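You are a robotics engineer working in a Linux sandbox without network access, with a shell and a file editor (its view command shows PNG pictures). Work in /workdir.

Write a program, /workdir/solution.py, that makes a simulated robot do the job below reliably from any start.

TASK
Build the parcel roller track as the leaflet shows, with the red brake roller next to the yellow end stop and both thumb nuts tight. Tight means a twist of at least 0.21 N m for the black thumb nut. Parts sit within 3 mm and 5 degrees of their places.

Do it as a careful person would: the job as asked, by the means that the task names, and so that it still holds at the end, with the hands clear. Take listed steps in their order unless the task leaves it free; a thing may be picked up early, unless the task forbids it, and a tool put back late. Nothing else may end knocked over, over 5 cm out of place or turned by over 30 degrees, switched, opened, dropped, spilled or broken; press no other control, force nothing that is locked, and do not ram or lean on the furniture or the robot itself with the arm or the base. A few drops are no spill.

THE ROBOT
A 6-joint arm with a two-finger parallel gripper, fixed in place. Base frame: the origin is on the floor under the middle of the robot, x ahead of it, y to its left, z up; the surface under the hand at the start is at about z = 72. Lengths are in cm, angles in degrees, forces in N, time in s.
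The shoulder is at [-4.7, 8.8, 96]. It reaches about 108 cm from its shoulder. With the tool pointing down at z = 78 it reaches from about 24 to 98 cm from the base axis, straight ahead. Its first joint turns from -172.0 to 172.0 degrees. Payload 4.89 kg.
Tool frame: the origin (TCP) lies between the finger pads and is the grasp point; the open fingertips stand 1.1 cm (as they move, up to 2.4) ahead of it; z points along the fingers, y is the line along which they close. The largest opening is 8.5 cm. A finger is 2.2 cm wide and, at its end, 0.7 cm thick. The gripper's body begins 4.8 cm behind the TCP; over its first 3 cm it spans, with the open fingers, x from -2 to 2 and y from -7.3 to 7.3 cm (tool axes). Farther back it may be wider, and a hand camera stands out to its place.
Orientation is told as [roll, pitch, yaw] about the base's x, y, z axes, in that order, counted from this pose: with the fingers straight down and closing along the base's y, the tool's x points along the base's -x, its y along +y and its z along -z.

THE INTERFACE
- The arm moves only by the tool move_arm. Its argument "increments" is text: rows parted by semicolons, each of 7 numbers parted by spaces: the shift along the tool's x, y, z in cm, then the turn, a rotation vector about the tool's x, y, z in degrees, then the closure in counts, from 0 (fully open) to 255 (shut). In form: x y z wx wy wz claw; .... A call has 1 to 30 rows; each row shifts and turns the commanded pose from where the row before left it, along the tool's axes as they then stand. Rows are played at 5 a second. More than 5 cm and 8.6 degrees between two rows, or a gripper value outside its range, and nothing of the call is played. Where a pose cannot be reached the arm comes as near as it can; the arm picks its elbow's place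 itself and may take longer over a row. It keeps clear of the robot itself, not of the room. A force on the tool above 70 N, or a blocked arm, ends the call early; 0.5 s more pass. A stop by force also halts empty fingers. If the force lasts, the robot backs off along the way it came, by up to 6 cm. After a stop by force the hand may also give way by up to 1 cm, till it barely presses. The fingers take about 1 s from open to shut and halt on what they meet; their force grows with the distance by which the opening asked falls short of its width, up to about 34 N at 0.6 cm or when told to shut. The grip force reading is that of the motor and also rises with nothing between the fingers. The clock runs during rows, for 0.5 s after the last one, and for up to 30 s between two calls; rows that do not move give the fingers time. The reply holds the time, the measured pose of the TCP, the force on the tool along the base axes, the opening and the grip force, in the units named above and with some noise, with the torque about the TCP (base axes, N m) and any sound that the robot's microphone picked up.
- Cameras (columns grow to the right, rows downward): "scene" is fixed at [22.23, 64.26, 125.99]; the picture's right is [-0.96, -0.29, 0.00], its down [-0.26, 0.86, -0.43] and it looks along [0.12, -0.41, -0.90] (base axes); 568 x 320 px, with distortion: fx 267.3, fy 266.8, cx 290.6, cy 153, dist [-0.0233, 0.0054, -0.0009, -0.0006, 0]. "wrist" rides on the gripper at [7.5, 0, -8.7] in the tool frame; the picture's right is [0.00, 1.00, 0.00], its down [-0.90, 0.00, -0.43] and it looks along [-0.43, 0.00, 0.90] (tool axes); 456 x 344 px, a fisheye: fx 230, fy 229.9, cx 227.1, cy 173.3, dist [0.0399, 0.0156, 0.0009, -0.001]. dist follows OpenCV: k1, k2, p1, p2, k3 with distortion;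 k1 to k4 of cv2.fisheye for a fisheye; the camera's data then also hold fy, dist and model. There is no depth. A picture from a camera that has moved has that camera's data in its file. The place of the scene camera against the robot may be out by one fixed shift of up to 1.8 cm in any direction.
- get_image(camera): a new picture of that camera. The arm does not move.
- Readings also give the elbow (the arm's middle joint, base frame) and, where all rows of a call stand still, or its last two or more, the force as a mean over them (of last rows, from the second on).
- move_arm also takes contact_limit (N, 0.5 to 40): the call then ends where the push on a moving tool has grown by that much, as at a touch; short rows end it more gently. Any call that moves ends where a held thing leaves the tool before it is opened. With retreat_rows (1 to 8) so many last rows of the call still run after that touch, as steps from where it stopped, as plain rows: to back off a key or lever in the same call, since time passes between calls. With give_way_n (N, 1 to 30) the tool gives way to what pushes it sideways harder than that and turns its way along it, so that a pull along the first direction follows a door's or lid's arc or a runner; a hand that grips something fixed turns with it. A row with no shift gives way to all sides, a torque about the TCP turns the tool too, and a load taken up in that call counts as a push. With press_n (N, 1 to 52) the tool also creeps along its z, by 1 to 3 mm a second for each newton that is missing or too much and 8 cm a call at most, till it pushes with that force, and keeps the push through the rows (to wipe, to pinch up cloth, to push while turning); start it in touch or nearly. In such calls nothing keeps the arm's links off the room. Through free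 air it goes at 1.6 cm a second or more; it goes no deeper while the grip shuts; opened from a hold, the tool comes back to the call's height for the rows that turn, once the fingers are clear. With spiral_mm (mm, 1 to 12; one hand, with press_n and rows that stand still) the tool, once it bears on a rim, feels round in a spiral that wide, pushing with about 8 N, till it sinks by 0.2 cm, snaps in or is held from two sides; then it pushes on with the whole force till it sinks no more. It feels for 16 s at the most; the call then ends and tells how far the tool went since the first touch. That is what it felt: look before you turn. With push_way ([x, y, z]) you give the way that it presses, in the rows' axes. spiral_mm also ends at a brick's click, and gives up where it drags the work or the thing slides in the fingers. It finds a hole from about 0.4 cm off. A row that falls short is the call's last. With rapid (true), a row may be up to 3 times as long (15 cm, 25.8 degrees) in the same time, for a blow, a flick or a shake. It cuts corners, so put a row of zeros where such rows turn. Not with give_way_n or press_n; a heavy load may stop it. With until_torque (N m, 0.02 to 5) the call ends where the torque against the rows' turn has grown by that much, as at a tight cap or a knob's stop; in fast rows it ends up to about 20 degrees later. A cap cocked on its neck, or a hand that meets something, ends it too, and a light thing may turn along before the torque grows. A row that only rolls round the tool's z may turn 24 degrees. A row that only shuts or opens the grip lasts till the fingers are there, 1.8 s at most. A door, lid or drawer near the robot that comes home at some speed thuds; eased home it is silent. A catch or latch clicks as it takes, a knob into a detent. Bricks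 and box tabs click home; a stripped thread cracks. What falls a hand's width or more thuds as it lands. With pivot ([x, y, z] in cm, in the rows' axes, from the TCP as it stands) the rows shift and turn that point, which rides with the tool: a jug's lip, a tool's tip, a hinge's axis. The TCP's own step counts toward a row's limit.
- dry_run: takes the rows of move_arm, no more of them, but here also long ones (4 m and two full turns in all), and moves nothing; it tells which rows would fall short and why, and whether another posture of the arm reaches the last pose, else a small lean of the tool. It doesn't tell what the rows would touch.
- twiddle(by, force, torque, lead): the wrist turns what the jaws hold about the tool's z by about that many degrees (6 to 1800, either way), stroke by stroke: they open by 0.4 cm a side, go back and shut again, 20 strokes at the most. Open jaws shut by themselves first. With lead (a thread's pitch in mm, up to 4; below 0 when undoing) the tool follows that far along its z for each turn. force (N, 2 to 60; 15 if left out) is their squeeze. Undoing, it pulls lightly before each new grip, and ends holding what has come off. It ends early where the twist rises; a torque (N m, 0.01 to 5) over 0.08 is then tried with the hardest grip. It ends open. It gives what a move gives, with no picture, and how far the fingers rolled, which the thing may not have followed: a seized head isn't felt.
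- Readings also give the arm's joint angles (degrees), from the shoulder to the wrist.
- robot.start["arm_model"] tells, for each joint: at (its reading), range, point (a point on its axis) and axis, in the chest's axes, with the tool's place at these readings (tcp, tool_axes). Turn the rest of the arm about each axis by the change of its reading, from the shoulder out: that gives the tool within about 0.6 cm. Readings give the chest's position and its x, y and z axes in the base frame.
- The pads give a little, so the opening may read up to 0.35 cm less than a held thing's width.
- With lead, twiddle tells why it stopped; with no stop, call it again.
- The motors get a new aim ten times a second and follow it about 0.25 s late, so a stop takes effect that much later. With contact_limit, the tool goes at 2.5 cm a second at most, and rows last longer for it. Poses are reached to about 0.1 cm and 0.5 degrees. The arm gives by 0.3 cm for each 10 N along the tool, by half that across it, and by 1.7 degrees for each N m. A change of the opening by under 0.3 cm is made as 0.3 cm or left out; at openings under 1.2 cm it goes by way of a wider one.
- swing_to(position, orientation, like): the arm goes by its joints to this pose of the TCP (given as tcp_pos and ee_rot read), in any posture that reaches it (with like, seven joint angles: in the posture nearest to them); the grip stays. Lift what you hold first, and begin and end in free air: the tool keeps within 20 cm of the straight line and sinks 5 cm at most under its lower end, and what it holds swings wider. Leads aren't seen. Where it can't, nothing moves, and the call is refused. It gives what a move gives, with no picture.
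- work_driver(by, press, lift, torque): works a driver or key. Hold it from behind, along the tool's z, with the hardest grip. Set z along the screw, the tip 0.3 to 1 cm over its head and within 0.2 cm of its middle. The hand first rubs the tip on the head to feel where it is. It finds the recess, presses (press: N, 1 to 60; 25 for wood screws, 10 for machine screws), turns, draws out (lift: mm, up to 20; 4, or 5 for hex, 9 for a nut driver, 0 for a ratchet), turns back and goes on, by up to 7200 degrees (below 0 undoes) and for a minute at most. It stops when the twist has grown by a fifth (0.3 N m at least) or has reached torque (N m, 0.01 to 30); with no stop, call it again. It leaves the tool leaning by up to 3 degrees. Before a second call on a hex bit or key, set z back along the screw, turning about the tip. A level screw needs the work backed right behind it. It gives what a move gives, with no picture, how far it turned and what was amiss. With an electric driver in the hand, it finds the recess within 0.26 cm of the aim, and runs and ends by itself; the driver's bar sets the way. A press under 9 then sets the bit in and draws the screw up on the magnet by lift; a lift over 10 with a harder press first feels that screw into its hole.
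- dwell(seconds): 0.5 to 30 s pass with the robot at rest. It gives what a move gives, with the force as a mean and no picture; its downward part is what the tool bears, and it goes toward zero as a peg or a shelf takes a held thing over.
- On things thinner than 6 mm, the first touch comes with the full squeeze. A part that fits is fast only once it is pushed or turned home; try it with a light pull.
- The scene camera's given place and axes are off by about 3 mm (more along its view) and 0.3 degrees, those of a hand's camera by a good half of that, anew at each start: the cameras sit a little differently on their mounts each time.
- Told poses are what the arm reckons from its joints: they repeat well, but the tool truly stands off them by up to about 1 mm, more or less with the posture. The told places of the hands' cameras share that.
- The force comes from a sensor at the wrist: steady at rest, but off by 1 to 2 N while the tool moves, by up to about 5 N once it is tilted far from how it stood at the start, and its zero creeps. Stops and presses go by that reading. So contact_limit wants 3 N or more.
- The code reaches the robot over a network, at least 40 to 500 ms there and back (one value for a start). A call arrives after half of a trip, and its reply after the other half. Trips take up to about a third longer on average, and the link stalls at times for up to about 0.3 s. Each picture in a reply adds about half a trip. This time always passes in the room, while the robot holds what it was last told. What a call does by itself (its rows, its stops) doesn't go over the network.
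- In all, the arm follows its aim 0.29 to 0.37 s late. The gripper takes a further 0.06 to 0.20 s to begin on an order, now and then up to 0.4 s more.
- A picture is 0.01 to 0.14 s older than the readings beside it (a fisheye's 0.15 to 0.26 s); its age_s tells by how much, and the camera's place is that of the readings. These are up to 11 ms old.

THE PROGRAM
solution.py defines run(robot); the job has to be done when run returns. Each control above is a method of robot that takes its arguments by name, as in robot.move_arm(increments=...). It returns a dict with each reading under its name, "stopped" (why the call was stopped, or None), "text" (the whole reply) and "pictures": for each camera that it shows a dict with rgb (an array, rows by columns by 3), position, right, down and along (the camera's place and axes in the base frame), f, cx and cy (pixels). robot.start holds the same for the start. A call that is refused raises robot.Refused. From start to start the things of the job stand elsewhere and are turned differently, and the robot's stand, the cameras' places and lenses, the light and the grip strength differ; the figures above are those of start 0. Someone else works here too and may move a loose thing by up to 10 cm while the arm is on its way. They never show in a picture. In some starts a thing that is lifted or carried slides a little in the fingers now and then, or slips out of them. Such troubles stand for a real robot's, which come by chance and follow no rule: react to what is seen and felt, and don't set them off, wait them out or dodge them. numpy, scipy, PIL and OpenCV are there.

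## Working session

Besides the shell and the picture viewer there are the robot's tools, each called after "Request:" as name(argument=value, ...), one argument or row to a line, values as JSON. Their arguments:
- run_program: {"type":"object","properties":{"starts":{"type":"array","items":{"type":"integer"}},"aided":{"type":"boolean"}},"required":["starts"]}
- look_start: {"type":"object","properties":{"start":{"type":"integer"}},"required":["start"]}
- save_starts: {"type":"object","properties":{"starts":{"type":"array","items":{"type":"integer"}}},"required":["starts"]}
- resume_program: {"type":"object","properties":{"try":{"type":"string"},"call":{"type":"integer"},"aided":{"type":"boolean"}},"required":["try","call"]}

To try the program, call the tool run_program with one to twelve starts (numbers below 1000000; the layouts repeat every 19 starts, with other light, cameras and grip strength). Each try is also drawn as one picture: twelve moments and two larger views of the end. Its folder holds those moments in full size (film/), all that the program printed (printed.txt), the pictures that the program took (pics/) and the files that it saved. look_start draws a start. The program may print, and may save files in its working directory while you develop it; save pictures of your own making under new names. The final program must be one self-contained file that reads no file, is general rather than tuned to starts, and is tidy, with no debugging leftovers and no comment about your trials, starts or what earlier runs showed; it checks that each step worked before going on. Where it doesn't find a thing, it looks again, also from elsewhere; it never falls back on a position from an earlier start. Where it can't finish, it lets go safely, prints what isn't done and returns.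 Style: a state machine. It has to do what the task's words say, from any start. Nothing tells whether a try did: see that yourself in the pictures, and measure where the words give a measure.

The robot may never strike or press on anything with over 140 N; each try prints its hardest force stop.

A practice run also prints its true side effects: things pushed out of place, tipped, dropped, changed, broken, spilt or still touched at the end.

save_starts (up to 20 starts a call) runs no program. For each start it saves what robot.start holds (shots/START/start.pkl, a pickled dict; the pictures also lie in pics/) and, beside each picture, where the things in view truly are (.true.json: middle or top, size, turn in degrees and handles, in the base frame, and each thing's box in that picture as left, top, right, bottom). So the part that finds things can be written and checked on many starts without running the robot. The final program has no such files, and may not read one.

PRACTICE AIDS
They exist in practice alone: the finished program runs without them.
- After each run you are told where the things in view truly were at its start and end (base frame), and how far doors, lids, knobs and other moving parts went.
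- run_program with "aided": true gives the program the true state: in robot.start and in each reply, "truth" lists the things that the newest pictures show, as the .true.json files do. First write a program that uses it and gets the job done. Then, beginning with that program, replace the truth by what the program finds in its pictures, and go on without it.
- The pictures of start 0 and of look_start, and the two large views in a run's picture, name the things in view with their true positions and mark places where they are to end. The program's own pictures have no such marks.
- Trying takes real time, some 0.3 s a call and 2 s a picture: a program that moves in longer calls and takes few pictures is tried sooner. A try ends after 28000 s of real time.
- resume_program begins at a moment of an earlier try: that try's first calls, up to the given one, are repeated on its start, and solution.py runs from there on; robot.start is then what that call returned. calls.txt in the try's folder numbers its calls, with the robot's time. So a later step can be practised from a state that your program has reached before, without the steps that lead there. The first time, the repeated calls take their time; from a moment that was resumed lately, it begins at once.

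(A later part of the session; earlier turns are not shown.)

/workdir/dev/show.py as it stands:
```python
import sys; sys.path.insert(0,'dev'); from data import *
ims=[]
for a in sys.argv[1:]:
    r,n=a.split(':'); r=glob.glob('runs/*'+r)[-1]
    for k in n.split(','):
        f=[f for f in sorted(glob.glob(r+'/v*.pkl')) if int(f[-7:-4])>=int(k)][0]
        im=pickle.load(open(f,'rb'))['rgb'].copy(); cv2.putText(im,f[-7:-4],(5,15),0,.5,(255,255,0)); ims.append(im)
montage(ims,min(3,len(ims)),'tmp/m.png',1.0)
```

```bash
cd /workdir && grep -E '  close (thumb|end|TIP)|STATE (TOPPLE|NUDGE)' runs/028_start123/log.txt | sed 's/  */ /g; s/ thumb nut (.*//; s/ end stop (.*//' | cut -c1-72 | head -22; grep -A9 'STATE TOPPLE_NUT' runs/028_start123/log.txt | sed -n 12,20p | cut -c1-140; N=$(grep -A30 'STATE TOPPLE_NUT' runs/028_start123/log.txt | grep 'pic FIND' | sed -n 3p | sed 's/.*\[\([0-9]*\)\].*/\1/'); python3 dev/show.py 028_start126:131,136 028_start123:$N
```

```text
 close end s 0.94 [22.84 7.7 1.81] y7 t0 err[ 0.1 -0. -0. ] tilt0
 close end s 0.77 [17.57 0.23 1.83] y6 t19 err[ 0.1 0.1 -0. ] tilt20
 close end s 0.79 [17.55 0.24 1.82] y6 t19 err[ 0.1 0.1 -0. ] tilt20
STATE NUDGE
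 close end s 0.94 [20.03 0.51 1.83] y10 t19 err[ 0.1 0.1 -0. ] tilt18
STATE NUDGE
 close end s 0.89 [22.59 0.99 1.87] y15 t19 err[0.1 0.1 0. ] tilt18
 close thumb 0.74 [34.57 7.21 1.38] y6 t1 err[0.1 0. 0.1] tilt0
 close thumb 0.51 [19.8 -3.77 0.86] y6 t178 err[0.1 0. 0. ] tilt180
STATE TOPPLE_NUT
 close thumb 0.51 [22.74 7.53 2.37] y-1 t90 err[0. 0. 0.] tilt90
STATE TOPPLE_NUT
 close thumb 0.54 [23.63 7.34 1.56] y-58 t34 err[0.1 0. 0. ] tilt37
STATE TOPPLE_NUT
 close thumb 0.49 [23.24 8.14 1.61] y-78 t31 err[0.1 0.1 0.1] tilt32
STATE TOPPLE_NUT
 close thumb 0.50 [23.31 7.93 1.62] y-78 t31 err[ 0. -0. 0.1] tilt31
STATE TOPPLE_NUT
 close thumb 0.60 [23.33 7.87 1.59] y-78 t31 err[0.1 0. 0.1] tilt31
STATE TOPPLE_NUT
 close thumb 0.48 [23.3 7.94 1.65] y-79 t32 err[ 0. -0. 0.1] tilt32
STATE TOPPLE_NUT
STATE TOPPLE_NUT thumb nut (13.9, -5.0, 8.6)
   [321] move t=685.2 [63.0, 54.79, 78.34] [0.1, -0.1, -96.9] F[0.3, -0.4, -1.8] T[0.05, 0.03, -0.02] w2.79 {'contact_limit': 20} 
   [322] move t=686.6 [63.01, 54.78, 86.97] [0.1, -0.1, -96.9] F[-0.6, -0.2, -1.7] T[0.01, -0.09, -0.03] w2.79  
   [323] move t=689.7 [62.89, 53.54, 87.69] [0.2, 58.0, -96.3] F[0.17, -0.74, -0.35] T[0.12, -0.06, 0.11] w2.79  
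   [324] move t=696.5 [62.94, 53.59, 76.02] [0.2, 58.0, -96.2] F[0.3, -0.2, -0.6] T[0.04, -0.07, 0.11] w2.79 {'contact_limit': 5} 
   [325] move t=698.4 [62.95, 53.59, 74.84] [0.2, 58.0, -96.2] F[-0.5, -0.6, 0.4] T[0.02, -0.13, 0.01] w2.79 {'contact_limit': 5} ["stopped 
   [326] move t=699.8 [62.95, 53.62, 74.94] [0.2, 58.0, -96.3] F[-0.06, -0.02, -0.81] T[0.08, -0.11, 0.05] w2.79  
   [327] move t=701.2 [62.95, 53.62, 74.95] [0.2, 58.0, -96.2] F[0.02, -0.09, -0.84] T[0.11, -0.1, 0.07] w3.59  
   [328] move t=704.1 [62.3, 48.59, 78.15] [0.2, 58.0, -96.2] F[0.81, -0.5, -0.25] T[0.02, -0.02, 0.16] w3.59  
```

View /workdir/tmp/m.png

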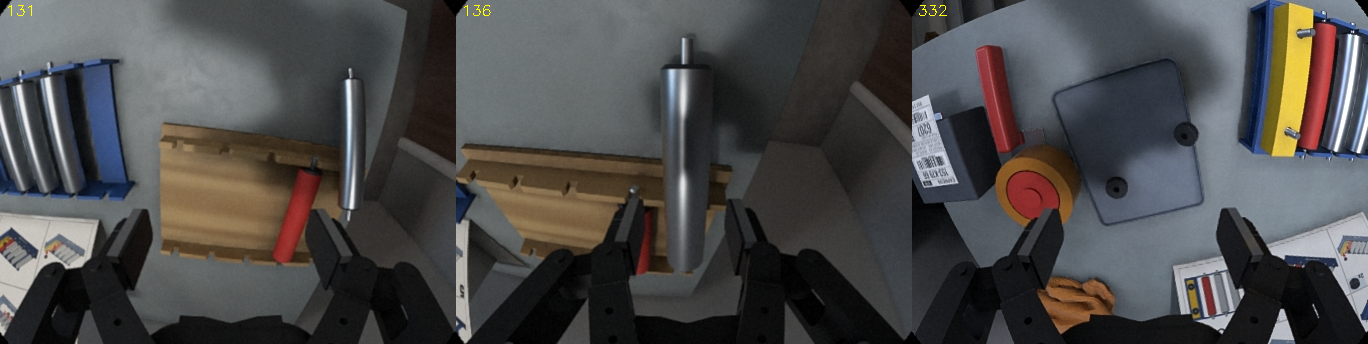

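```bash
cd /workdir && wc -l src/*.py && cat src/a_head.py src/d_find.py
```

```text
  106 src/a_head.py
  203 src/b_view.py
  295 src/c_fit.py
  223 src/d_find.py
  140 src/e_arm.py
   95 src/e_grasp.py
  593 src/f_task.py
 1655 total
"""Builds the parcel roller track: four steel rollers, the red brake roller, the end stop, two thumb nuts.

The parts are found by fitting their shapes to the edges in the wrist camera's pictures.
Lengths are in cm, angles in degrees, forces in N.
"""
import heapq
from collections import Counter, namedtuple
from enum import Enum
from itertools import product

import cv2
import numpy as np
from scipy.spatial.transform import Rotation

X, Y, Z = np.eye(3)
TOOL_DOWN = np.diag([-1.0, 1.0, -1.0])
BENCH_Z = 72.0

# The frame: origin on the bench under its middle, x towards the end stop.
RAIL_END, RAIL_IN, RAIL_OUT, RAIL_TOP = 16.0, 8.2, 8.7, 5.0
SLOTS = (-13.2, -8.0, -2.8, 2.4, 7.6)
SLOT_FLOOR, SLOT_HALF, SLOT_MOUTH = 3.4, 0.47, 0.74
SHELF_START, PLATE_TOP = 11.8, 1.0
STUD_X, STUD_Y, STUD_TOP, STUD_RADIUS = 13.9, 5.0, 9.6, 0.4

# The loose parts: origin in the middle, y along a roller or the stop, z along a hole.
ROLLER_RADIUS, ROLLER_HALF, CAP_RADIUS, CAP_END, AXLE_RADIUS, AXLE_END = 1.6, 7.6, 1.3, 7.9, 0.38, 9.47
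STOP_HALF, HOLE_RADIUS = np.array([1.5, 7.8, 1.4]), 0.45
STOP_PLACE = np.array([STUD_X, 0.0, RAIL_TOP + STOP_HALF[2]])
NUT_RADIUS, NUT_HALF, NUT_CHAMFER, BORE_RADIUS, COLLAR_RADIUS, COLLAR_TOP = 1.42, 0.8, 0.1, 0.39, 0.82, -0.3
STEEL_ROLLER, BRAKE_ROLLER, END_STOP, THUMB_NUT = "steel roller", "red brake roller", "end stop", "thumb nut"

# Ratings of how well a shape matches the pictures.
DOUBTFUL, LIKELY, SURE = 0.35, 0.5, 0.65


# ---------------------------------------------------------------- geometry

def unit(v):
    return v / (np.linalg.norm(v, axis=-1, keepdims=True) + 1e-12)


def wrap(angle, period=360.0):
    return (angle + period / 2) % period - period / 2


def turn(axis, degrees):
    return Rotation.from_rotvec(unit(np.asarray(axis, float)) * degrees, degrees=True).as_matrix()


def heading(v):
    return float(np.degrees(np.arctan2(v[1], v[0])))


def angle_between(a, b):
    return float(np.degrees(np.arccos(np.clip(unit(a) @ unit(b), -1, 1))))


class Pose(namedtuple("Pose", "p R")):
    """A place and the axes (columns of R) of a thing."""

    @staticmethod
    def upright(p, yaw=0.0):
        return Pose(np.array(p, float), turn(Z, yaw))

    @staticmethod
    def tool(p, yaw, pitch=0.0, roll=0.0):
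        R = Rotation.from_euler("xyz", [roll, pitch, yaw], degrees=True).as_matrix()
        return Pose(np.array(p, float), R @ TOOL_DOWN)

    @property
    def yaw(self):
        return heading(self.R[:, 0])

    def tool_angles(self):
        return Rotation.from_matrix(self.R @ TOOL_DOWN).as_euler("xyz", degrees=True)

    def to_world(self, points):
        return np.asarray(points, float) @ self.R.T + self.p

    def to_local(self, points):
        return (np.asarray(points, float) - self.p) @ self.R

    def __matmul__(self, other):
        return Pose(self.to_world(other.p), self.R @ other.R)

    def inverse(self):
        return Pose(-self.p @ self.R, self.R.T)

    def shifted(self, by):
        return Pose(self.p + by, self.R)

    def at_height(self, z):
        return Pose(np.array([self.p[0], self.p[1], z]), self.R)

    def straight_down(self):
        """A tool's pose without its lean."""
        return Pose.tool(self.p, self.tool_angles()[2])

    def backed(self, by):
        return self.shifted(-by * self.R[:, 2])

    def angle_to(self, other):
        return float(np.degrees(Rotation.from_matrix(self.R.T @ other.R).magnitude()))


# ---------------------------------------------------------------- finding the things

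Thing = namedtuple("Thing", "name shape pose rating")
STOP_ROLLS = [(0, 0.0)] + list(product((-40, -20, 20, 40), (0.0, 0.6, -0.6)))
UPRIGHT, UPSIDE_DOWN = 20.0, 155.0
FLAT_LIES = [np.eye(3), turn(X, 180)]
TILTED_LIES = [turn(Z, yaw) @ turn(X, tilt) for tilt in (45, 90) for yaw in range(0, 360, 24)]
ANY_POSE = {ROLLER: (1.0, 1.0, 1.0, 6.0, 0.0, 6.0),
            STOP: (1.0, 1.0, 1.0, 5.0, 8.0, 6.0), TIPPED_STOP: (1.0, 1.0, 1.0, 5.0, 8.0, 6.0),
            NUT: (1.0, 1.0, 1.0, 3.0, 3.0, 0.0), TUMBLED_NUT: (1.0, 1.0, 1.0, 8.0, 8.0, 0.0)}


def frame_pattern(shapes_on):
    rails = both_sides(patch((-15.5, 15.5), (8.45, 8.45)))
    around = both_sides(np.vstack([patch((-14, 14), (12.5, 13.5), 1), patch((19, 20), (-8, 8), 1)]))
    pattern = [(blue, RAIL_TOP - 0.3, rails, 0.25), (blue, 2.5, rails, 0.15),
               (blue, 1.0, patch((-7, 6), (-3, 3), 1), -0.5), (blue, RAIL_TOP, around, -0.5)]
    if STOP in shapes_on:
        pattern.append((yellow, RAIL_TOP + 2 * STOP_HALF[2], patch((12.9, 14.9), (-7, 7)), 0.35))
    else:
        pattern.append((blue, RAIL_TOP, patch((12.3, 15.5), (-8, 8)), 0.35))
    if ROLLER not in shapes_on:
        pattern.append((blue, PLATE_TOP, patch((-14.5, -11.5), (-7, 7)), 0.25))
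    return pattern


def guess_frame(views, centre, radius, step, count, filled=()):
    """Likely poses of the frame, with these seats filled, by its colour, as (score, pose)."""
    yaws = np.arange(0, 360, 8 * step)
    scores, grid = match(views, frame_pattern([seat.shape for seat in filled]), centre, radius, step, yaws)
    return best_places(scores, grid, yaws, count, 4 * step, 30)


def roller_guesses(view, centre, radius):
    body = patch((-1, 1), (-7, 7), 0.25)
    pattern = [(edge_field, 0, both_sides(patch((1.65, 1.65), (-7, 7), 0.25)), 0.25), (edge_field, 0, body, 0.2),
               (edge_field, 0, both_sides(patch((-1.25, 1.25), (7.4, 7.9), 0.25)), -0.4),
               (edge_field, 0, both_sides(patch((-0.5, 0.5), (8.4, 9.2), 0.25)), 0.15),
               (tinted, 0, body, -0.3), (red, 0, body, 0.4)]
    yaws = np.arange(0, 180, 5)
    scores, grid = match([view], pattern, centre + 3.5 * Z, radius, 0.25, yaws)
    return [pose for _, pose in best_places(scores, grid, yaws, 12, 2.0, 20, 180)]


def stop_guesses(view, centre, radius):
    around = both_sides(np.vstack([patch((2.8, 3.3), (-8, 8)), patch((-2, 2), (9.5, 10))]))
    pattern = [(yellow, 0, patch((-1.25, 1.25), (-7.5, 7.5), 0.25), 1.0), (yellow, 0, around, -1.0)]
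    yaws = np.arange(0, 180, 4)
    scores, grid = match([view], pattern, centre + 3.5 * Z, radius, 0.25, yaws)
    return [pose for score, pose in best_places(scores, grid, yaws, 3, 6.0) if score > 0.3]


def nut_guesses(view, centre, radius):
    normals = np.exp(1j * np.linspace(0, np.pi, 10, endpoint=False))
    pattern = [(edge_field, NUT_HALF, both_sides(np.outer([0.3, 0.45, 1.35, 1.55], [n.real, n.imag])), 0.1 * n * n)
               for n in normals]
    pattern.append((tinted, NUT_HALF, NUT.top[:, :2], -0.3))
    levels = [match([view], pattern, centre + height * Z, radius, 0.15, [0.0]) for height in (1.5, 7.0)]
    return [pose for scores, grid in levels for _, pose in best_places(scores, grid, [0.0], 5, 2.0)]


def tumbled_nut_guesses(view, centre, radius):
    spot, around = circle(0 * Z, Z, 0.7, 12)[:, :2], circle(0 * Z, Z, 2.1, 24)[:, :2]
    pattern = [(lightness, 0, spot, -1.0), (lightness, 0, around, 1.0), (tinted, 0, spot, -1.0)]
    scores, grid = match([view], pattern, centre + 1.5 * Z, radius, 0.25, [0.0])
    dark = [pose for _, pose in best_places(scores, grid, [0.0], 30, 2.0) if darkness([view], pose.p) > 0.2]
    return dark[:6] + nut_guesses(view, centre, radius)


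def darkness(views, places):
    """How much darker than nearly all round it a nut-sized spot at each of the places looks."""
    contrast = 0
    for view in views:
        sight = unit(np.reshape(places, (-1, 3)).mean(0) - view.eye)
        side = unit(np.cross(sight, view.axes[1]))
        ring = circle(0 * Z, Z, 1.0, 16)[:, :2] @ [side, np.cross(sight, side)]
        spot, around = (lightness(view.colours_at(places[..., None, :] + r * ring)[0]) for r in (0.8, 2.0))
        contrast = contrast + (np.percentile(around, 25, axis=-1) - spot.mean(-1)) / len(views)
    return contrast


def outlines(views, shape, pose):
    """For each view: edge samples and their directions in the room, and their places along the shape."""
    local = [shape.outline(pose.to_local(view.eye)) for view in views]
    return [(view, pose.to_world(rows[:, :3]), rows[:, 3:] @ pose.R.T, rows[:, 1]) for view, rows in zip(views, local)]


def shift_grid(point, eye, width, heights):
    """Shifts that take a point to all these heights along the line of sight, and up to `width` aside."""
    ticks = np.arange(-width, width + 0.1, 0.2)
    shifts = np.stack(np.meshgrid(ticks, ticks, heights - point[2]), -1).reshape(-1, 3)
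    shifts[:, :2] += shifts[:, 2:] * (point - eye)[:2] / (point - eye)[2]
    return shifts


def place_whole(views, shape, pose, eye, width, heights):
    """Shifts a small thing to where its outline matches best."""
    shifts = shift_grid(pose.p, eye, width, heights)
    scores = sum(view.edges_at(points, directions, shifts[:, None]).mean(1)
                 for view, points, directions, _ in outlines(views, shape, pose))
    return pose.shifted(shifts[scores.argmax()])


def place_ends(views, shape, pose, eye, width, heights):
    """Looks for the two ends of a long thing, and takes the pair that matches best at its length."""
    seen = outlines(views, shape, pose)
    ends, moves, scores = pose.to_world([-shape.half * Y, shape.half * Y]), [], []
    for side, end in zip((-1, 1), ends):
        shifts = shift_grid(end, eye, width, heights)
        score = 0
        for view, points, directions, y in seen:
            at_end = side * y > shape.waist
            score += view.edges_at(points[at_end], directions[at_end], shifts[:, None]).mean(1) / len(views)
        best = np.argsort(-score)[:200]
        moves.append(shifts[best])
        scores.append(score[best])
    lengths = np.linalg.norm(ends[1] + moves[1] - (ends[0] + moves[0])[:, None], axis=-1)
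    total = scores[0][:, None] + scores[1] - np.maximum(np.abs(lengths - 2 * shape.half) - 0.15, 0)
    i, j = np.unravel_index(np.argsort(-total, axis=None)[:600], total.shape)
    total = total[i, j]
    for view, points, directions, y in seen:
        middle = np.abs(y) < shape.waist
        share = 0.5 + y[middle, None] / (2 * shape.half)
        shifts = moves[0][i, None] * (1 - share) + moves[1][j, None] * share
        total += view.edges_at(points[middle], directions[middle], shifts).mean(1) / len(views)
    a, b = ends[0] + moves[0][i[total.argmax()]], ends[1] + moves[1][j[total.argmax()]]
    across = unit(np.cross(b - a, Z))
    return Pose((a + b) / 2, np.stack([across, unit(b - a), np.cross(across, unit(b - a))], 1))


def rate(views, shape, pose, others=()):
    """0 to 1: the share of the outline that lies on edges, in each of the shape's zones alike."""
    edges = [find_edges(view, shape, pose, others, 2) for view in views]
    hits = np.concatenate([e.found & e.aligned & (np.abs(e.offsets) < 0.9) for e in edges])
    zones = shape.zones(pose.to_local(np.vstack([e.points for e in edges])))
    return float(np.prod([(hits[zone].sum() + 1.0) / (zone.sum() + 3) for zone in zones]) ** (1 / len(zones)))


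def tint_of(views, shape, pose, feature):
    """The mean of a colour feature over the thing's top."""
    maps = [view.colours_at(pose.to_world(shape.top)) for view in views]
    return sum(feature(colours)[seen].sum() for colours, seen in maps) / max(sum(seen.sum() for _, seen in maps), 1)


def identify(views, shape, pose, others=()):
    """Names the thing by its colour, and rates it."""
    rating = rate(views, shape, pose, others)
    if isinstance(shape, StopShape):
        return Thing(END_STOP, shape, pose, rating * min(1.0, 1.5 * tint_of(views, shape, pose, yellow)))
    if shape is ROLLER and tint_of(views, shape, pose, red) > 0.4:
        return Thing(BRAKE_ROLLER, shape, pose, rating)
    if shape is TUMBLED_NUT and angle_between(pose.R[:, 2], Z) < UPSIDE_DOWN:
        rating *= ramp(darkness(views, pose.p), -0.3, 0.35)
    rating *= min(1.0, 1.05 - tint_of(views, shape, pose, tinted))
    return Thing(STEEL_ROLLER if shape is ROLLER else THUMB_NUT, shape, pose, rating)


def overlap(shape, a, b):
    """Whether two things of one shape would lie in each other at these poses."""
    offset = np.abs(a.to_local(b.p))
    return np.hypot(offset[0], offset[2]) < shape.girth and offset[1] < 1.7 * shape.half


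def hole_contrast(views, pose):
    """How much the places of the stop's holes on its upper face differ from what is round them."""
    contrasts = [0.0]
    for view, y in product(views, (-STUD_Y, STUD_Y)):
        rings = np.vstack([circle([0, y, STOP_HALF[2]], Z, radius, 12)[:, :3] for radius in (0.2, 0.9)])
        colours, seen = view.colours_at(pose.to_world(rings))
        face = np.median(colours[12:], axis=0)
        if seen.all():
            contrasts.append(np.linalg.norm(colours[:12] - face, axis=1).mean() / (np.linalg.norm(face) + 1))
    return np.mean(contrasts[1:] or contrasts)


def settle(views, shape, pose, eye, width, heights):
    """Finds a thing's shape and pose from a guess that lies on the right line of sight from `eye`."""
    def trimmed(shape, pose):
        return shape, fit_shape(views, shape, pose, ANY_POSE[shape], reaches=(3, 2, 2)).pose

    if shape is ROLLER:
        return trimmed(ROLLER, place_ends(views, ROLLER, pose, eye, width, heights))
    if isinstance(shape, StopShape):
        pose = place_ends(views, shape, pose, eye, width, heights)
        rolled = [Pose(pose.p - depth * Z, pose.R @ turn(Y, roll)) for roll, depth in STOP_ROLLS]
        pose = best_fit(views, TIPPED_STOP, rolled, ANY_POSE[shape]).pose
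        return trimmed(STOP if hole_contrast(views, pose) > 0.12 else TIPPED_STOP, pose)
    if shape is NUT:
        return trimmed(NUT, place_whole(views, NUT, Pose.upright(pose.p), eye, width, heights))
    lies = [pose] + [place_whole(views, shape, Pose(pose.p, R), eye, width, heights) for R in FLAT_LIES]
    places = pose.p + shift_grid(pose.p, eye, 0.4, heights)
    middle = places[darkness(views, places).argmax()]
    if darkness(views, middle) > 0.15:
        heights = np.arange(max(middle[2] - 1.2, heights[0]), middle[2] + 1.3, 0.3)
        tilted = [place_whole(views, shape, Pose(middle, R), eye, 0.6, heights) for R in TILTED_LIES]
        lies += sorted(tilted, key=lambda lie: -merit(views, shape, lie))[:4]
    pose = best_fit(views, shape, lies, ANY_POSE[shape], reaches=(3, 2, 2)).pose
    return trimmed(NUT, Pose.upright(pose.p)) if angle_between(pose.R[:, 2], Z) < UPRIGHT else (shape, pose)


def find_things(views, shape, centre, radius, known=()):
    """The things of a shape round a point of the bench, apart from the known ones (shape, pose)."""
    guesses = {ROLLER: roller_guesses, STOP: stop_guesses, NUT: nut_guesses, TUMBLED_NUT: tumbled_nut_guesses}[shape]
    heights = centre[2] + np.arange(shape.lowest, shape.highest, 0.35)
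    things = []
    for view in views:
        for pose in guesses(view, centre, radius):
            found = [view.project(thing.pose.p) for thing in things if thing.rating > SURE]
            if any(np.linalg.norm(pixel - view.project(pose.p)) < 10 for pixel in found):
                continue
            for width in shape.search_widths:
                things.append(identify(views, *settle(views, shape, pose, view.eye, width, heights)))
                pose = things[-1].pose
                if not 0.6 * DOUBTFUL < things[-1].rating < SURE:
                    break
    kept, taken = [], [pose for other, pose in known if type(other) is type(shape)]
    for thing in sorted(things, key=lambda thing: -thing.rating):
        if thing.rating > DOUBTFUL and not any(overlap(shape, pose, thing.pose) for pose in taken):
            kept.append(thing)
            taken.append(thing.pose)
    return kept
```

```bash
cd /workdir && cat src/f_task.py
```

```text
# ---------------------------------------------------------------- the job

Seat = namedtuple("Seat", "name shape place")
SEATS = ([Seat(STEEL_ROLLER, ROLLER, (x, 0.0, 3.8)) for x in reversed(SLOTS[:4])]
         + [Seat(BRAKE_ROLLER, ROLLER, (SLOTS[4], 0.0, 3.8)), Seat(END_STOP, STOP, tuple(STOP_PLACE))]
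         + [Seat(THUMB_NUT, NUT, (STUD_X, y, 8.6)) for y in (-STUD_Y, STUD_Y)])

# The work lies ahead of the robot, between these distances from its base.
NEAR_REACH, MID_REACH, FAR_REACH = 35.0, 60.0, 105.0
# Heights of the TCP over the bench.
TRAVEL_HEIGHT, SURVEY_HEIGHT, OVERVIEW_HEIGHT = 15.0, 20.0, 29.0
# The height of a carried roller's middle where it need not pass the studs.
OVER_ROLLERS = 8.4
# Places to look for parts from, in the frame's axes; a look takes in SURVEY_RADIUS round its place.
LOOKOUTS = list(product((-48, -32, -14, 6, 26, 40), (0, -16, 12)))
SURVEY_RADIUS = 20.0
# Views of the frame from all sides: the TCP's place in the frame's axes, the hand's turn and its lean.
CALIBRATION_VIEWS = (((0, 0, 21), 0, 0), ((0, 0, 14), 0, -22), ((0, 0, 15), -90, 0), ((0, 0, 15), -180, 0),
                     ((-6, 0, 14), -90, 20))
# The share of a part's outline that has to lie on edges for a fit to be believed.
PART_SUPPORT = 0.4
RELEASE_OPENING, TOPPLE_ANGLE = 4.1, 58.0
THREAD_PITCH_MM, TIGHT_TORQUE, NUT_TRAVEL = 1.25, 0.35, 0.7
MAX_TRIES, MAX_STEPS = 12, 300

State = Enum("State", "FIND_FRAME CALIBRATE CHOOSE FIND_PART PICK NUDGE CARRY INSERT CHECK TIGHTEN "
                      "TOPPLE_STOP TOPPLE_NUT PUT_BACK INSPECT DONE GIVE_UP")


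class Slipped(Exception):
    """The part has left the fingers."""


class Blocked(Exception):
    """The arm stopped short on a way that should have been free."""


def inward(point):
    """The level direction from a point towards the middle of the arm's reach."""
    return unit(point * [1, 1, 0]) * np.sign(MID_REACH - np.hypot(*point[:2]))


class Builder:
    """The state machine: each state is the method of its name and returns the next state."""

    def __init__(self, robot):
        self.robot, self.arm = robot, Arm(robot)
        # The wrist camera's corrections and the frame's pose.
        self.mount = self.white = self.frame = None
        # The seats: the one in work, those filled, those with a tight nut, and the tries at each.
        self.seat, self.filled, self.tight, self.tries = None, set(), set(), Counter()
        # The part for that seat, the views that show it, the things seen with it, and its pose in the hand.
        self.part, self.views, self.neighbours, self.held = None, [], [], None
        # What has gone amiss with that part.
        self.misses, self.nudges, self.failed_grasps, self.ruled_out = 0, 0, [], []
        # Where parts of each shape first lay and were last seen; once a part is lost, a nut may lie any way up.
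        self.first_places, self.last_seen, self.nut_shape = {}, {}, NUT

    def step(self, state):
        try:
            return getattr(self, state.name.lower())()
        except Slipped:
            self.held = None
            self.last_seen[self.seat.shape] = self.arm.pose.p
            return State.CHOOSE
        except (Blocked, self.robot.Refused):
            self.back_off()
            if self.mount is None:
                return State.FIND_FRAME
            return State.PUT_BACK if self.held else State.CHOOSE

    def back_off(self):
        """Gently up from whatever stopped the arm; in free air, also back towards the middle of its reach."""
        self.arm.resync()
        self.arm.move(self.arm.aim.shifted(2 * Z), step=1, contact_limit=20)
        if self.arm.aim.p[2] > self.bench_z + TRAVEL_HEIGHT:
            self.arm.move(self.arm.aim.straight_down().shifted(5 * inward(self.arm.aim.p)), step=1, contact_limit=20)

    # ---- what is known

    @property
    def bench_z(self):
        return self.frame.p[2] if self.frame else BENCH_Z

    def seat_pose(self, seat):
        return self.frame @ Pose.upright(seat.place)

    def seated(self, without=None):
        return [(seat.shape, self.seat_pose(seat)) for seat in SEATS if seat in self.filled and seat != without]

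    def in_hand(self):
        return [(self.part.shape, self.arm.pose @ self.held)] if self.held else []

    def things_beside(self, thing):
        """The other loose things (shape, pose) of the last survey."""
        return [(other.shape, other.pose) for other in self.neighbours if other.rating > LIKELY
                and not (other.name == thing.name and overlap(thing.shape, other.pose, thing.pose))]

    def seat_of(self, thing):
        """The seat for things of its name that this one sits in, if any."""
        offsets = {seat: np.abs(self.frame.to_local(thing.pose.p) - seat.place) for seat in SEATS
                   if (seat.name, seat.shape) == (thing.name, thing.shape)}
        return next((seat for seat in offsets if (offsets[seat] < HANDLING[seat.shape].slack).all()), None)

    def unfinished(self):
        return [seat for seat in SEATS if seat not in (self.tight if seat.shape is NUT else self.filled)]

    def reopen(self, seat):
        """Notes that the seat's part isn't in it, and is to be looked for from there."""
        self.filled.discard(seat)
        self.tight.discard(seat)
        self.last_seen[seat.shape] = self.seat_pose(seat).p

    # ---- moving

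    def facing(self, point, yaw):
        """The yaw, or its opposite, that has the camera on the robot's side of the hand."""
        bearing = self.arm.bearing(point)
        return bearing + wrap(yaw - bearing, 180)

    def within_reach(self, *poses):
        """The poses, moved together towards the middle of the arm's reach until it gets to them all."""
        for _ in range(30):
            if all(map(self.arm.reaches, poses)):
                break
            way = inward(np.mean([pose.p for pose in poses], axis=0))
            poses = [pose.shifted(2 * way) for pose in poses]
        return poses

    def keep_hold(self, stopped):
        """Passes on why the arm stopped, unless the held part is gone."""
        if self.held:
            if "left the tool" in (stopped or "") or self.arm.opening < HANDLING[self.part.shape].width - 0.6:
                raise Slipped
        return stopped

    def go(self, *targets, **options):
        if self.keep_hold(self.arm.move(*targets, **options)):
            raise Blocked

    def lower(self, target, step, force):
        """Goes to the target or to the first touch; returns whether it touched."""
        stopped = self.keep_hold(self.arm.move(target, step=step, contact_limit=force))
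        if stopped == OUT_OF_REACH:
            raise Blocked
        return bool(stopped)

    def travel(self, target, opening=None):
        """Up, across and gently down to a pose in free air, ready for a picture. The hand turns without a lean."""
        start, safe = self.arm.aim, self.bench_z + TRAVEL_HEIGHT
        near = np.linalg.norm((target.p - start.p)[:2]) < 1 and start.angle_to(target) < 6
        if not near and start.p[2] < safe - 0.3:
            start = start.at_height(safe)
            self.go(start, step=3, rest=0)
        if opening is not None:
            self.arm.claw = self.arm.counts(opening)
        way = [target if near else target.at_height(max(safe, target.p[2]))]
        if start.straight_down().angle_to(target.straight_down()) > 30:
            way[:0] = [self.within_reach(pose.straight_down())[0] for pose in (start, way[0])
                       if angle_between(pose.R[:, 2], -Z) > 3]
        if target.p[2] >= safe or (near and target.p[2] >= start.p[2]):
            return self.go(*way, step=3.5, rest=3)
        if not near:
            self.go(*way, step=3.5, rest=0)
        self.go(target, step=1, rest=3, contact_limit=12)

    def let_go(self):
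        self.held = None
        self.arm.grip(RELEASE_OPENING)
        self.go(self.arm.aim.shifted(6 * Z), step=2, rest=3)

    def tool_for(self, part_pose):
        """Where the tool is when the held part lies level there, lengthwise like that pose."""
        yaw = self.facing(part_pose.p, part_pose.yaw + 90) - 90
        return Pose.upright(part_pose.p, yaw) @ self.held.inverse()

    def bring_over(self, goal):
        """Lifts the held part and takes it, low and along the frame's middle line, to above the goal."""
        shape, part = self.part.shape, self.arm.aim @ self.held
        start, end = self.frame.to_local(part.p), self.frame.to_local(goal.p)
        tips = np.vstack([pose.to_world([-shape.half * Y, shape.half * Y]) for pose in (part, goal)])
        height = HANDLING[shape].over_studs if self.frame.to_local(tips)[:, 0].max() > SLOTS[-1] + 2 else OVER_ROLLERS
        z = self.bench_z + max(height, end[2] + 2.5)
        if part.p[2] < z - 0.3:
            self.go(self.arm.aim.shifted(min(2.5, z - part.p[2]) * Z), step=1, rest=0, contact_limit=20)
        way = [Pose.upright(part.p, part.yaw).at_height(z) @ self.held.inverse()]
        if shape is not NUT and abs(start[0] - end[0]) > 3:
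            corner = [start[0], end[1], 0] if abs(end[1]) < abs(start[1]) else [end[0], start[1], 0]
            way.append(self.tool_for(Pose(self.frame.to_world(corner), self.frame.R).at_height(z)))
        self.go(*filter(self.arm.reaches, way), self.tool_for(goal.at_height(z)), step=3, rest=3)

    # ---- looking

    def look(self):
        return View(self.robot.get_image(camera="wrist")["pictures"]["wrist"], self.arm.opening, self.mount, self.white)

    def survey(self, centre):
        """Two views of a place on the bench, from side by side."""
        above = Pose.tool(centre, self.facing(centre, self.frame.yaw + 90)).at_height(self.bench_z + SURVEY_HEIGHT)
        views = []
        poses = self.within_reach(*[above @ Pose.upright([-1, side * 6.5, 0]) for side in (-1, 1)])
        for pose in sorted(poses, key=lambda pose: np.linalg.norm(pose.p - self.arm.aim.p)):
            self.travel(pose, FULL_OPENING)
            views.append(self.look())
        return views

    def look_over(self, seat):
        """A close view of a seat, with the open fingers straight over it."""
        place = self.seat_pose(seat).p
        self.travel(Pose.tool(place + 6.5 * Z, self.facing(place, self.frame.yaw + 90)), 4.6)
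        return [self.look()]

    def frame_with(self, pose):
        """The frame's shape as far as it is built, and the things that hide parts of it at this pose."""
        shape = FRAME_WITH_STOP if any(seat.shape is STOP for seat in self.filled) else FRAME
        others = [(seat.shape, pose @ Pose.upright(seat.place)) for seat in self.filled if seat.shape is not STOP]
        return shape, others + self.in_hand()

    def fit_frame(self, views, guess):
        shape, others = self.frame_with(guess)
        spread = LEVEL_ANY_HEIGHT if self.mount is None else LEVEL
        pose = fit_shape(views, shape, guess, spread, others, reaches=(7, 5, 4, 3, 2, 2)).pose
        return Thing("frame", shape, pose, rate(views, shape, pose, others))

    def track_frame(self, views):
        """Whether the frame still stands about where it stood; views from over it follow a small shift."""
        shape, others = self.frame_with(self.frame)
        rating = rate(views, shape, self.frame, others)
        if rating > SURE or sum(len(visible_outline(view, shape, self.frame, others)[0]) for view in views) < 60:
            return True
        guesses = [self.frame] + [self.frame.shifted(side * by * axis)
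                                  for by in (0.5, *range(1, 11)) for side in (-1, 1) for axis in self.frame.R.T[:2]]
        seen = max((self.fit_frame(views, guess) for guess in guesses), key=lambda thing: thing.rating)
        if seen.rating < max(rating + 0.12, DOUBTFUL):
            return rating > DOUBTFUL
        if np.linalg.norm(seen.pose.p - self.frame.p) > 1.5:
            return False
        if np.abs(self.frame.to_local(np.mean([view.eye for view in views], axis=0))[:2]).max() < RAIL_END + 2:
            self.frame = seen.pose
        return True

    def measure_hold(self, view):
        """Sees how the part lies in the fingers, in which it may have slid."""
        shape, tool = self.part.shape, self.arm.pose
        if shape is NUT:
            moves, spread = product([0], (0, 0.5, -0.4), [0]), (0.05, 0.08 + 0.1 * self.misses, 0.4, 0.5, 0.5, 0.0)
        else:
            moves, spread = product((0, -0.3, 0.3), (0, 0.5, -0.4, 1.0), (0, -5, 5)), (0.05, 0.4, 0.4, 1.5, 0.0, 0.3)
        starts = [tool @ Pose(self.held.p + [x, 0, z], turn(Y, pitch) @ self.held.R) for x, z, pitch in moves]
        fit = best_fit([view], shape, starts, spread)
        if fit.support > PART_SUPPORT:
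            self.held = squeezed(tool, fit.pose)

    def seen_in(self, views, seat):
        """The part in a seat, or None if the views don't show it sitting there."""
        pose, others = self.seat_pose(seat), self.seated(without=seat)
        if seat.shape is NUT:
            moves, spread = np.outer((0, 0.5, 1), NUT_TRAVEL * Z), (0.05, 0.05, 0.3, 0.0, 0.0, 0.0)
        else:
            moves, spread = np.outer((0, -0.25, 0.25), pose.R[:, 1]), (0.1, 0.2, 0.1, 0.5, 0.0, 0.5)
        fit = best_fit(views, seat.shape, map(pose.shifted, moves), spread, others, reaches=(4, 3, 2, 2))
        thing = identify(views, seat.shape, fit.pose, others)
        return thing if thing.rating > DOUBTFUL and self.seat_of(thing) == seat else None

    def frame_guesses(self):
        """Where the frame may be: where it last was, then by its colour from one viewpoint after another."""
        if self.frame:
            yield self.frame
        for bearing in (None, 60, 25, -10):
            if bearing is not None:
                self.travel(Pose.tool(turn(Z, bearing) @ [MID_REACH, 0, BENCH_Z + OVERVIEW_HEIGHT], bearing))
            views = [View(self.robot.get_image(camera="scene")["pictures"]["scene"]), self.look()]
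            guesses = guess_frame(views, self.bench_z * Z, FAR_REACH, 1.0, 8, self.filled)
            yield from [pose for score, pose in guesses
                        if score > DOUBTFUL and pose.p[0] > 0 and np.hypot(*pose.p[:2]) > NEAR_REACH][:2]

    def lookouts(self):
        """Where to look for the part: where its like was last seen, then in widening circles from there."""
        supply = self.frame.to_world([-32 if self.seat.shape is ROLLER else 26, 0, 0])
        x, y, _ = self.frame.to_local(self.last_seen.get(self.seat.shape, supply))
        first = (x, np.clip(y, -25, 12))
        others = [place for place in LOOKOUTS if np.hypot(*np.subtract(place, first)) > 5]
        others.sort(key=lambda place: np.hypot(place[0] - x, 2 * (place[1] - y)))
        return [self.frame.to_world([*place, 0]) for place in [first] + others]

    def obstacles(self, thing):
        return [(FRAME, self.frame)] + [(shape, pose) for shape, pose in self.seated() + self.things_beside(thing)
                                        if np.linalg.norm(pose.p - thing.pose.p) < 20]

    def plan_grasp(self, thing):
< truncated lines 291-306 >
..., 0.2)
        shape, pose = settle(self.views, sought, thing.pose, views[0].eye, 0.6, heights)
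        self.part = identify([view], shape, pose, self.seated() + [(FRAME, self.frame)])
        return self.part.name == thing.name and self.part.rating > DOUBTFUL

    # ---- the states

    def find_frame(self):
        """Looks from above at each place where the frame may be, till its shape fits there."""
        for guess in self.frame_guesses():
            height = SURVEY_HEIGHT if guess is self.frame else OVERVIEW_HEIGHT
            self.travel(*self.within_reach(Pose.tool(guess.p + height * Z, self.facing(guess.p, guess.yaw + 90))))
            views = [self.look()]
            starts = guess_frame(views, guess.p, 12, 0.5, 4, self.filled)
            seen = max((self.fit_frame(views, pose) for _, pose in starts), key=lambda thing: thing.rating)
            if seen.rating > LIKELY:
                self.frame = seen.pose
                return State.CALIBRATE if self.mount is None else State.CARRY if self.held else State.CHOOSE
        return State.GIVE_UP

    def calibrate(self):
        """Works out the frame's exact pose, and with it how the camera sits on the hand."""
        yaw, views = self.facing(self.frame.p, self.frame.yaw + 90), []
        for place, turned, lean in CALIBRATION_VIEWS:
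            self.travel(*self.within_reach(Pose.tool(self.frame.to_world(place), yaw + turned, lean)))
            views.append(self.look())
        fit = fit_shape(views, FRAME, self.frame, LEVEL_ANY_HEIGHT, reaches=(8, 6, 5, 4, 3, 2, 2, 1.5),
                        mount=np.zeros(6))
        if rate(views, FRAME, fit.pose) < LIKELY or min(rate([view], FRAME, fit.pose) for view in views) < DOUBTFUL:
            return State.FIND_FRAME
        self.frame, self.mount, self.white = fit.pose, fit.mount, np.median([view.white for view in views], axis=0)
        return State.CHOOSE

    def choose(self):
        """Takes the first seat in the leaflet's order that isn't finished."""
        if not self.unfinished():
            return State.INSPECT
        self.seat = self.unfinished()[0]
        self.tries[self.seat] += 1
        if self.tries[self.seat] > MAX_TRIES:
            return State.GIVE_UP
        return State.TIGHTEN if self.seat in self.filled else State.FIND_PART

    def find_part(self):
        """Looks from one place after another for the seat's part."""
        shape = self.seat.shape
        if shape is not ROLLER and self.tries[self.seat] > 1:
            self.nut_shape = TUMBLED_NUT
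        sought = self.nut_shape if shape is NUT else shape
        for centre in self.lookouts():
            views = self.survey(centre)
            if not self.track_frame(views):
                return State.FIND_FRAME
            self.neighbours = [thing for kind in ((STOP, NUT) if shape is STOP else (sought,))
                               for thing in find_things(views, kind, centre, SURVEY_RADIUS, self.seated())]
            for thing in sorted(filter(self.worth_a_look, self.neighbours), key=self.priority)[:3]:
                if self.look_closely(thing, sought, views):
                    if not self.seat_of(self.part):
                        return State.PICK
                    self.filled.add(self.seat_of(self.part))
                    self.last_seen.pop(shape, None)
                    return State.CHOOSE
                self.ruled_out.append(thing.pose.p)
                if thing.rating > SURE:
                    self.last_seen[shape] = thing.pose.p
                    return State.CHOOSE
        self.ruled_out = []
        self.tries[self.seat] += MAX_TRIES // 3
        return State.CHOOSE

    def worth_a_look(self, thing):
        """Whether this may be the part wanted, at a place where such a part can lie."""
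        x, y, z = self.frame.to_local(thing.pose.p)
        by_frame = abs(x) < RAIL_END + thing.shape.half and abs(y) < RAIL_OUT + thing.shape.half
        among_rollers = thing.name == THUMB_NUT and by_frame and x < SHELF_START
        needed = SURE if among_rollers or (z > thing.shape.lowest + 4.6 and not by_frame) else DOUBTFUL + 0.07
        return (thing.name == self.seat.name and thing.rating > needed
                and not any(np.linalg.norm(thing.pose.p - place) < 1 for place in self.ruled_out))

    def priority(self, thing):
        """Clearly seen things come first; of those, what lies on top of others or nearest to the frame."""
        place = self.frame.to_local(thing.pose.p)
        return max(LIKELY - thing.rating, 0), np.hypot(place[0], place[1]) - 15 * max(place[2] - 3.3, 0)

    def pick(self):
        """Grasps the part, after a last look that it hasn't been moved."""
        grasp = self.plan_grasp(self.part)
        self.last_seen[self.seat.shape] = self.part.pose.p
        if grasp is None:
            return State.CHOOSE
        on_bench = self.part.pose.p[2] < self.bench_z + self.part.shape.lowest + 0.9
        if grasp.cost + len(self.failed_grasps) / 2 > AWKWARD and on_bench and self.nudges < 2:
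            return State.NUDGE
        self.nudges = 0
        self.failed_grasps.append(grasp.pose)
        self.travel(grasp.pose.backed(4), grasp.opening)
        if self.lower(grasp.pose, step=0.8, force=6):
            self.go(self.arm.aim.backed(0.15))
        self.arm.play([np.zeros(6)])
        depth, planned = (pose.to_local(self.part.pose.p)[2] for pose in (self.arm.pose, grasp.pose))
        if depth < max(HANDLING[self.part.shape].loosest, planned + 0.3) and self.close_on_part():
            self.failed_grasps, self.ruled_out, self.misses = [], [], 0
            self.first_places.setdefault(self.seat.shape, self.part.pose)
            rest = self.things_beside(self.part)
            self.last_seen = {shape: np.mean([pose.p for other, pose in rest if other is shape], axis=0)
                              for shape, _ in rest}
            return State.CARRY
        self.arm.grip(grasp.opening)
        self.go(self.arm.aim.backed(4), step=2)
        return State.CHOOSE

    def close_on_part(self):
        """Shuts the fingers if the part still lies between them; returns whether they hold it."""
        shape, view = self.part.shape, self.look()
        pose = fit_shape(self.views + [view], shape, self.part.pose, ANY_POSE[shape], reaches=(3, 2, 2)).pose
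        if fit_shape([view], shape, pose, np.full(6, 0.05), [(FRAME, self.frame)], reaches=(2,)).support < PART_SUPPORT:
            return False
        self.arm.grip(0)
        if -0.35 < self.arm.opening - HANDLING[shape].width < 0.2:
            self.held = squeezed(self.arm.pose, pose)
        return bool(self.held)

    def nudge(self):
        """Moves a part that leaves the fingers no room away from what hems it in, with the shut fingertips."""
        self.nudges, self.failed_grasps = self.nudges + 1, []
        pose, obstacles = self.part.pose, self.obstacles(self.part)
        top = pose.to_world(self.part.shape.top)
        way = max((turn(Z, pose.yaw + by) @ X for by in (0, 90, 180, 270)),
                  key=lambda way: clearance(top + 2 * way, obstacles))
        for ahead, by in product((-0.6, -0.2, 0.2, 0.6, 1.0), (90, 0)):
            touch = Pose.tool(pose.p + ahead * way, self.facing(pose.p, heading(way) + by))
            touch = touch.at_height(top[:, 2].max() + FINGERTIP)
            if clearance(touch.to_world(hand_points(0)), obstacles) > 0.15 and self.arm.reaches(touch.backed(12)):
                self.travel(touch.backed(2), 0)
                if self.lower(touch.backed(-0.8), step=0.3, force=5):
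                    there_and_ease_off = [self.arm.aim.shifted(length * way) for length in (2.7, 2.2)]
                    self.arm.move(*there_and_ease_off, step=0.3, press_n=6)
                    self.arm.resync()
                self.go(self.arm.aim.backed(4), step=1)
                break
        return State.CHOOSE

    def carry(self):
        """Takes the part to its seat; one that lies the wrong way up is set right first."""
        if self.part.shape is not self.seat.shape:
            return State.TOPPLE_STOP if self.seat.shape is STOP else State.TOPPLE_NUT
        self.bring_over(self.seat_pose(self.seat))
        return State.INSERT

    def insert(self):
        """Lines the part up with its seat, lowers it to a touch, and lets go only if it has gone in."""
        view = self.look()
        self.measure_hold(view)
        if not self.track_frame([view]):
            return State.FIND_FRAME
        home, hover = self.tool_for(self.seat_pose(self.seat)), self.arm.aim.p[2]
        if self.keep_hold(self.arm.align(home.at_height(hover))):
            raise Blocked
        self.lower(self.arm.aim.at_height(home.p[2] - 0.6), step=0.3, force=5)
        for options in ({}, {"spiral_mm": 3}):
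            if self.astray() and self.seat.shape is not ROLLER:
                self.keep_hold(self.arm.press(8, **options))
        if self.astray():
            self.measure_hold(self.look())
        if self.astray():
            self.misses += 1
            self.go(self.arm.aim.at_height(hover), step=1, rest=3)
            return State.CARRY if self.misses < 3 else State.PUT_BACK
        self.let_go()
        return State.CHECK

    def astray(self):
        """Whether the held part has stopped too high over its seat, or too far aside, to be let go."""
        offset = (self.arm.pose @ self.held).p - self.seat_pose(self.seat).p
        return offset[2] > HANDLING[self.seat.shape].let_go or np.hypot(*offset[:2]) > 0.9

    def check(self):
        """Sees whether the part sits in its seat."""
        views = [self.look()]
        if self.track_frame(views) and self.seen_in(views, self.seat):
            self.filled.add(self.seat)
        else:
            self.reopen(self.seat)
        return State.CHOOSE

    def tighten(self):
        """Turns the nut down its stud; it is tight once the torque was reached and it is seen to sit low."""
        nut = self.see_nut()
        if nut is None:
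            return State.CHOOSE
        self.arm.align(Pose(self.seat_pose(self.seat).p, self.arm.aim.R).at_height(self.arm.aim.p[2]))
        if self.lower(self.arm.aim.at_height(nut.pose.p[2] + 1.9), step=0.8, force=6):
            raise Blocked
        for _ in range(5):
            stopped = self.arm.twiddle(by=1800, force=15, torque=TIGHT_TORQUE, lead=THREAD_PITCH_MM)
            if stopped:
                break
        self.let_go()
        nut = self.see_nut()
        if nut and "torque" in (stopped or "") and nut.pose.p[2] - self.seat_pose(self.seat).p[2] < NUT_TRAVEL / 2:
            self.tight.add(self.seat)
        return State.CHOOSE

    def see_nut(self):
        """The nut on its stud; if it isn't there, it has to be looked for."""
        views = self.look_over(self.seat)
        nut = self.seen_in(views, self.seat) if self.track_frame(views) else None
        if nut is None:
            self.reopen(self.seat)
        return nut

    def topple_stop(self):
        """Leans a tipped stop past its balance across the rollers, so that it settles with its holes upright."""
        height = SEATS[0].place[2] + ROLLER_RADIUS + STOP_HALF[0]
        rest = self.frame @ Pose.upright([(SLOTS[1] + SLOTS[2]) / 2, 0, height], 90)
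        self.bring_over(rest)
        self.measure_hold(self.look())
        part, towards_robot = self.arm.aim @ self.held, -np.sign(self.frame.to_local(np.zeros(3))[1])
        leaning = Pose(part.p, turn(self.frame.R[:, 0], towards_robot * TOPPLE_ANGLE) @ part.R)
        self.go(leaning @ self.held.inverse(), step=1)
        return self.set_down_leaning(rest.p[2])

    def topple_nut(self):
        """Sets a nut down where the stop lay, turned towards collar down as far as the hand can lean."""
        place = self.first_places.get(STOP, self.part.pose).p * [1, 1, 0] + (self.bench_z + TRAVEL_HEIGHT) * Z
        axis = self.held.R[:, 2]
        pitch = np.clip(wrap(np.degrees(np.arctan2(axis[0], -axis[2])) - 90) + 90, -26, TOPPLE_ANGLE)
        for by in (0, -10, 10, -20, 20, -30, 30, -45, 45):
            yaw = self.facing(place, self.frame.yaw + 90) + 180 * (pitch > 0) + by
            way = [Pose.tool(place, yaw, share * pitch) @ Pose.upright(-self.held.p) for share in (0, 0.5, 1)]
            down = way[-1].shifted(-14 * Z)
            if abs(wrap(yaw - self.arm.bearing(place))) < 162 and all(map(self.arm.reaches, way + [down])):
                self.go(self.arm.aim.shifted(2.5 * Z), step=1, rest=0, contact_limit=20)
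                self.travel(way[-1])
                return self.set_down_leaning(self.bench_z + NUT_HALF)
        return State.PUT_BACK

    def set_down_leaning(self, height):
        self.lower(self.arm.aim.shifted((height - (self.arm.aim @ self.held).p[2]) * Z), step=0.4, force=5)
        self.go(self.arm.aim.shifted(0.15 * Z))
        self.held, self.last_seen[self.seat.shape] = None, self.arm.pose.p
        self.arm.grip(RELEASE_OPENING - 0.5)
        self.go(self.arm.aim.backed(6), step=0.8)
        return State.CHOOSE

    def put_back(self):
        """Sets the held part down where it was taken from; a nut, where there is room."""
        self.misses += 1
        if self.seat.shape is NUT and self.misses < 5:
            return State.TOPPLE_NUT
        if self.misses < 6:
            self.bring_over(self.part.pose)
        self.lower(self.arm.aim.shifted((self.bench_z - (self.arm.aim @ self.held).p[2]) * Z), step=0.4, force=5)
        self.last_seen[self.seat.shape] = self.arm.pose.p
        self.let_go()
        return State.CHOOSE

    def inspect(self):
        """Looks the whole track over; a part that it doesn't show in its seat gets a second, closer look."""
        views = self.survey(self.frame.p)
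        if not self.track_frame(views):
            return State.FIND_FRAME
        for seat in SEATS:
            if not (self.seen_in(views, seat) or self.seen_in(self.look_over(seat), seat)):
                self.reopen(seat)
        self.travel(self.arm.aim.at_height(self.bench_z + SURVEY_HEIGHT))
        return State.CHOOSE if self.unfinished() else State.DONE

    def give_up(self):
        """Sets down what is held, lifts the hand clear and tells what is left."""
        for _ in range(6):
            if self.held:
                self.step(State.PUT_BACK)
        self.arm.move(self.arm.aim.at_height(max(self.arm.aim.p[2], self.bench_z + SURVEY_HEIGHT)), step=2)
        left = Counter(f"{seat.name} to {'tighten' if seat in self.filled else 'fit'}" for seat in self.unfinished())
        print("Not done:", ", ".join(f"{count} x {task}" for task, count in left.items()) or "the last inspection")


def run(robot):
    builder, state = Builder(robot), State.FIND_FRAME
    for _ in range(MAX_STEPS):
        state = builder.step(state)
        if state is State.DONE:
            print("Done: the track is built and both thumb nuts are tight.")
            return
        if state is State.GIVE_UP:
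            break
    builder.give_up()
```

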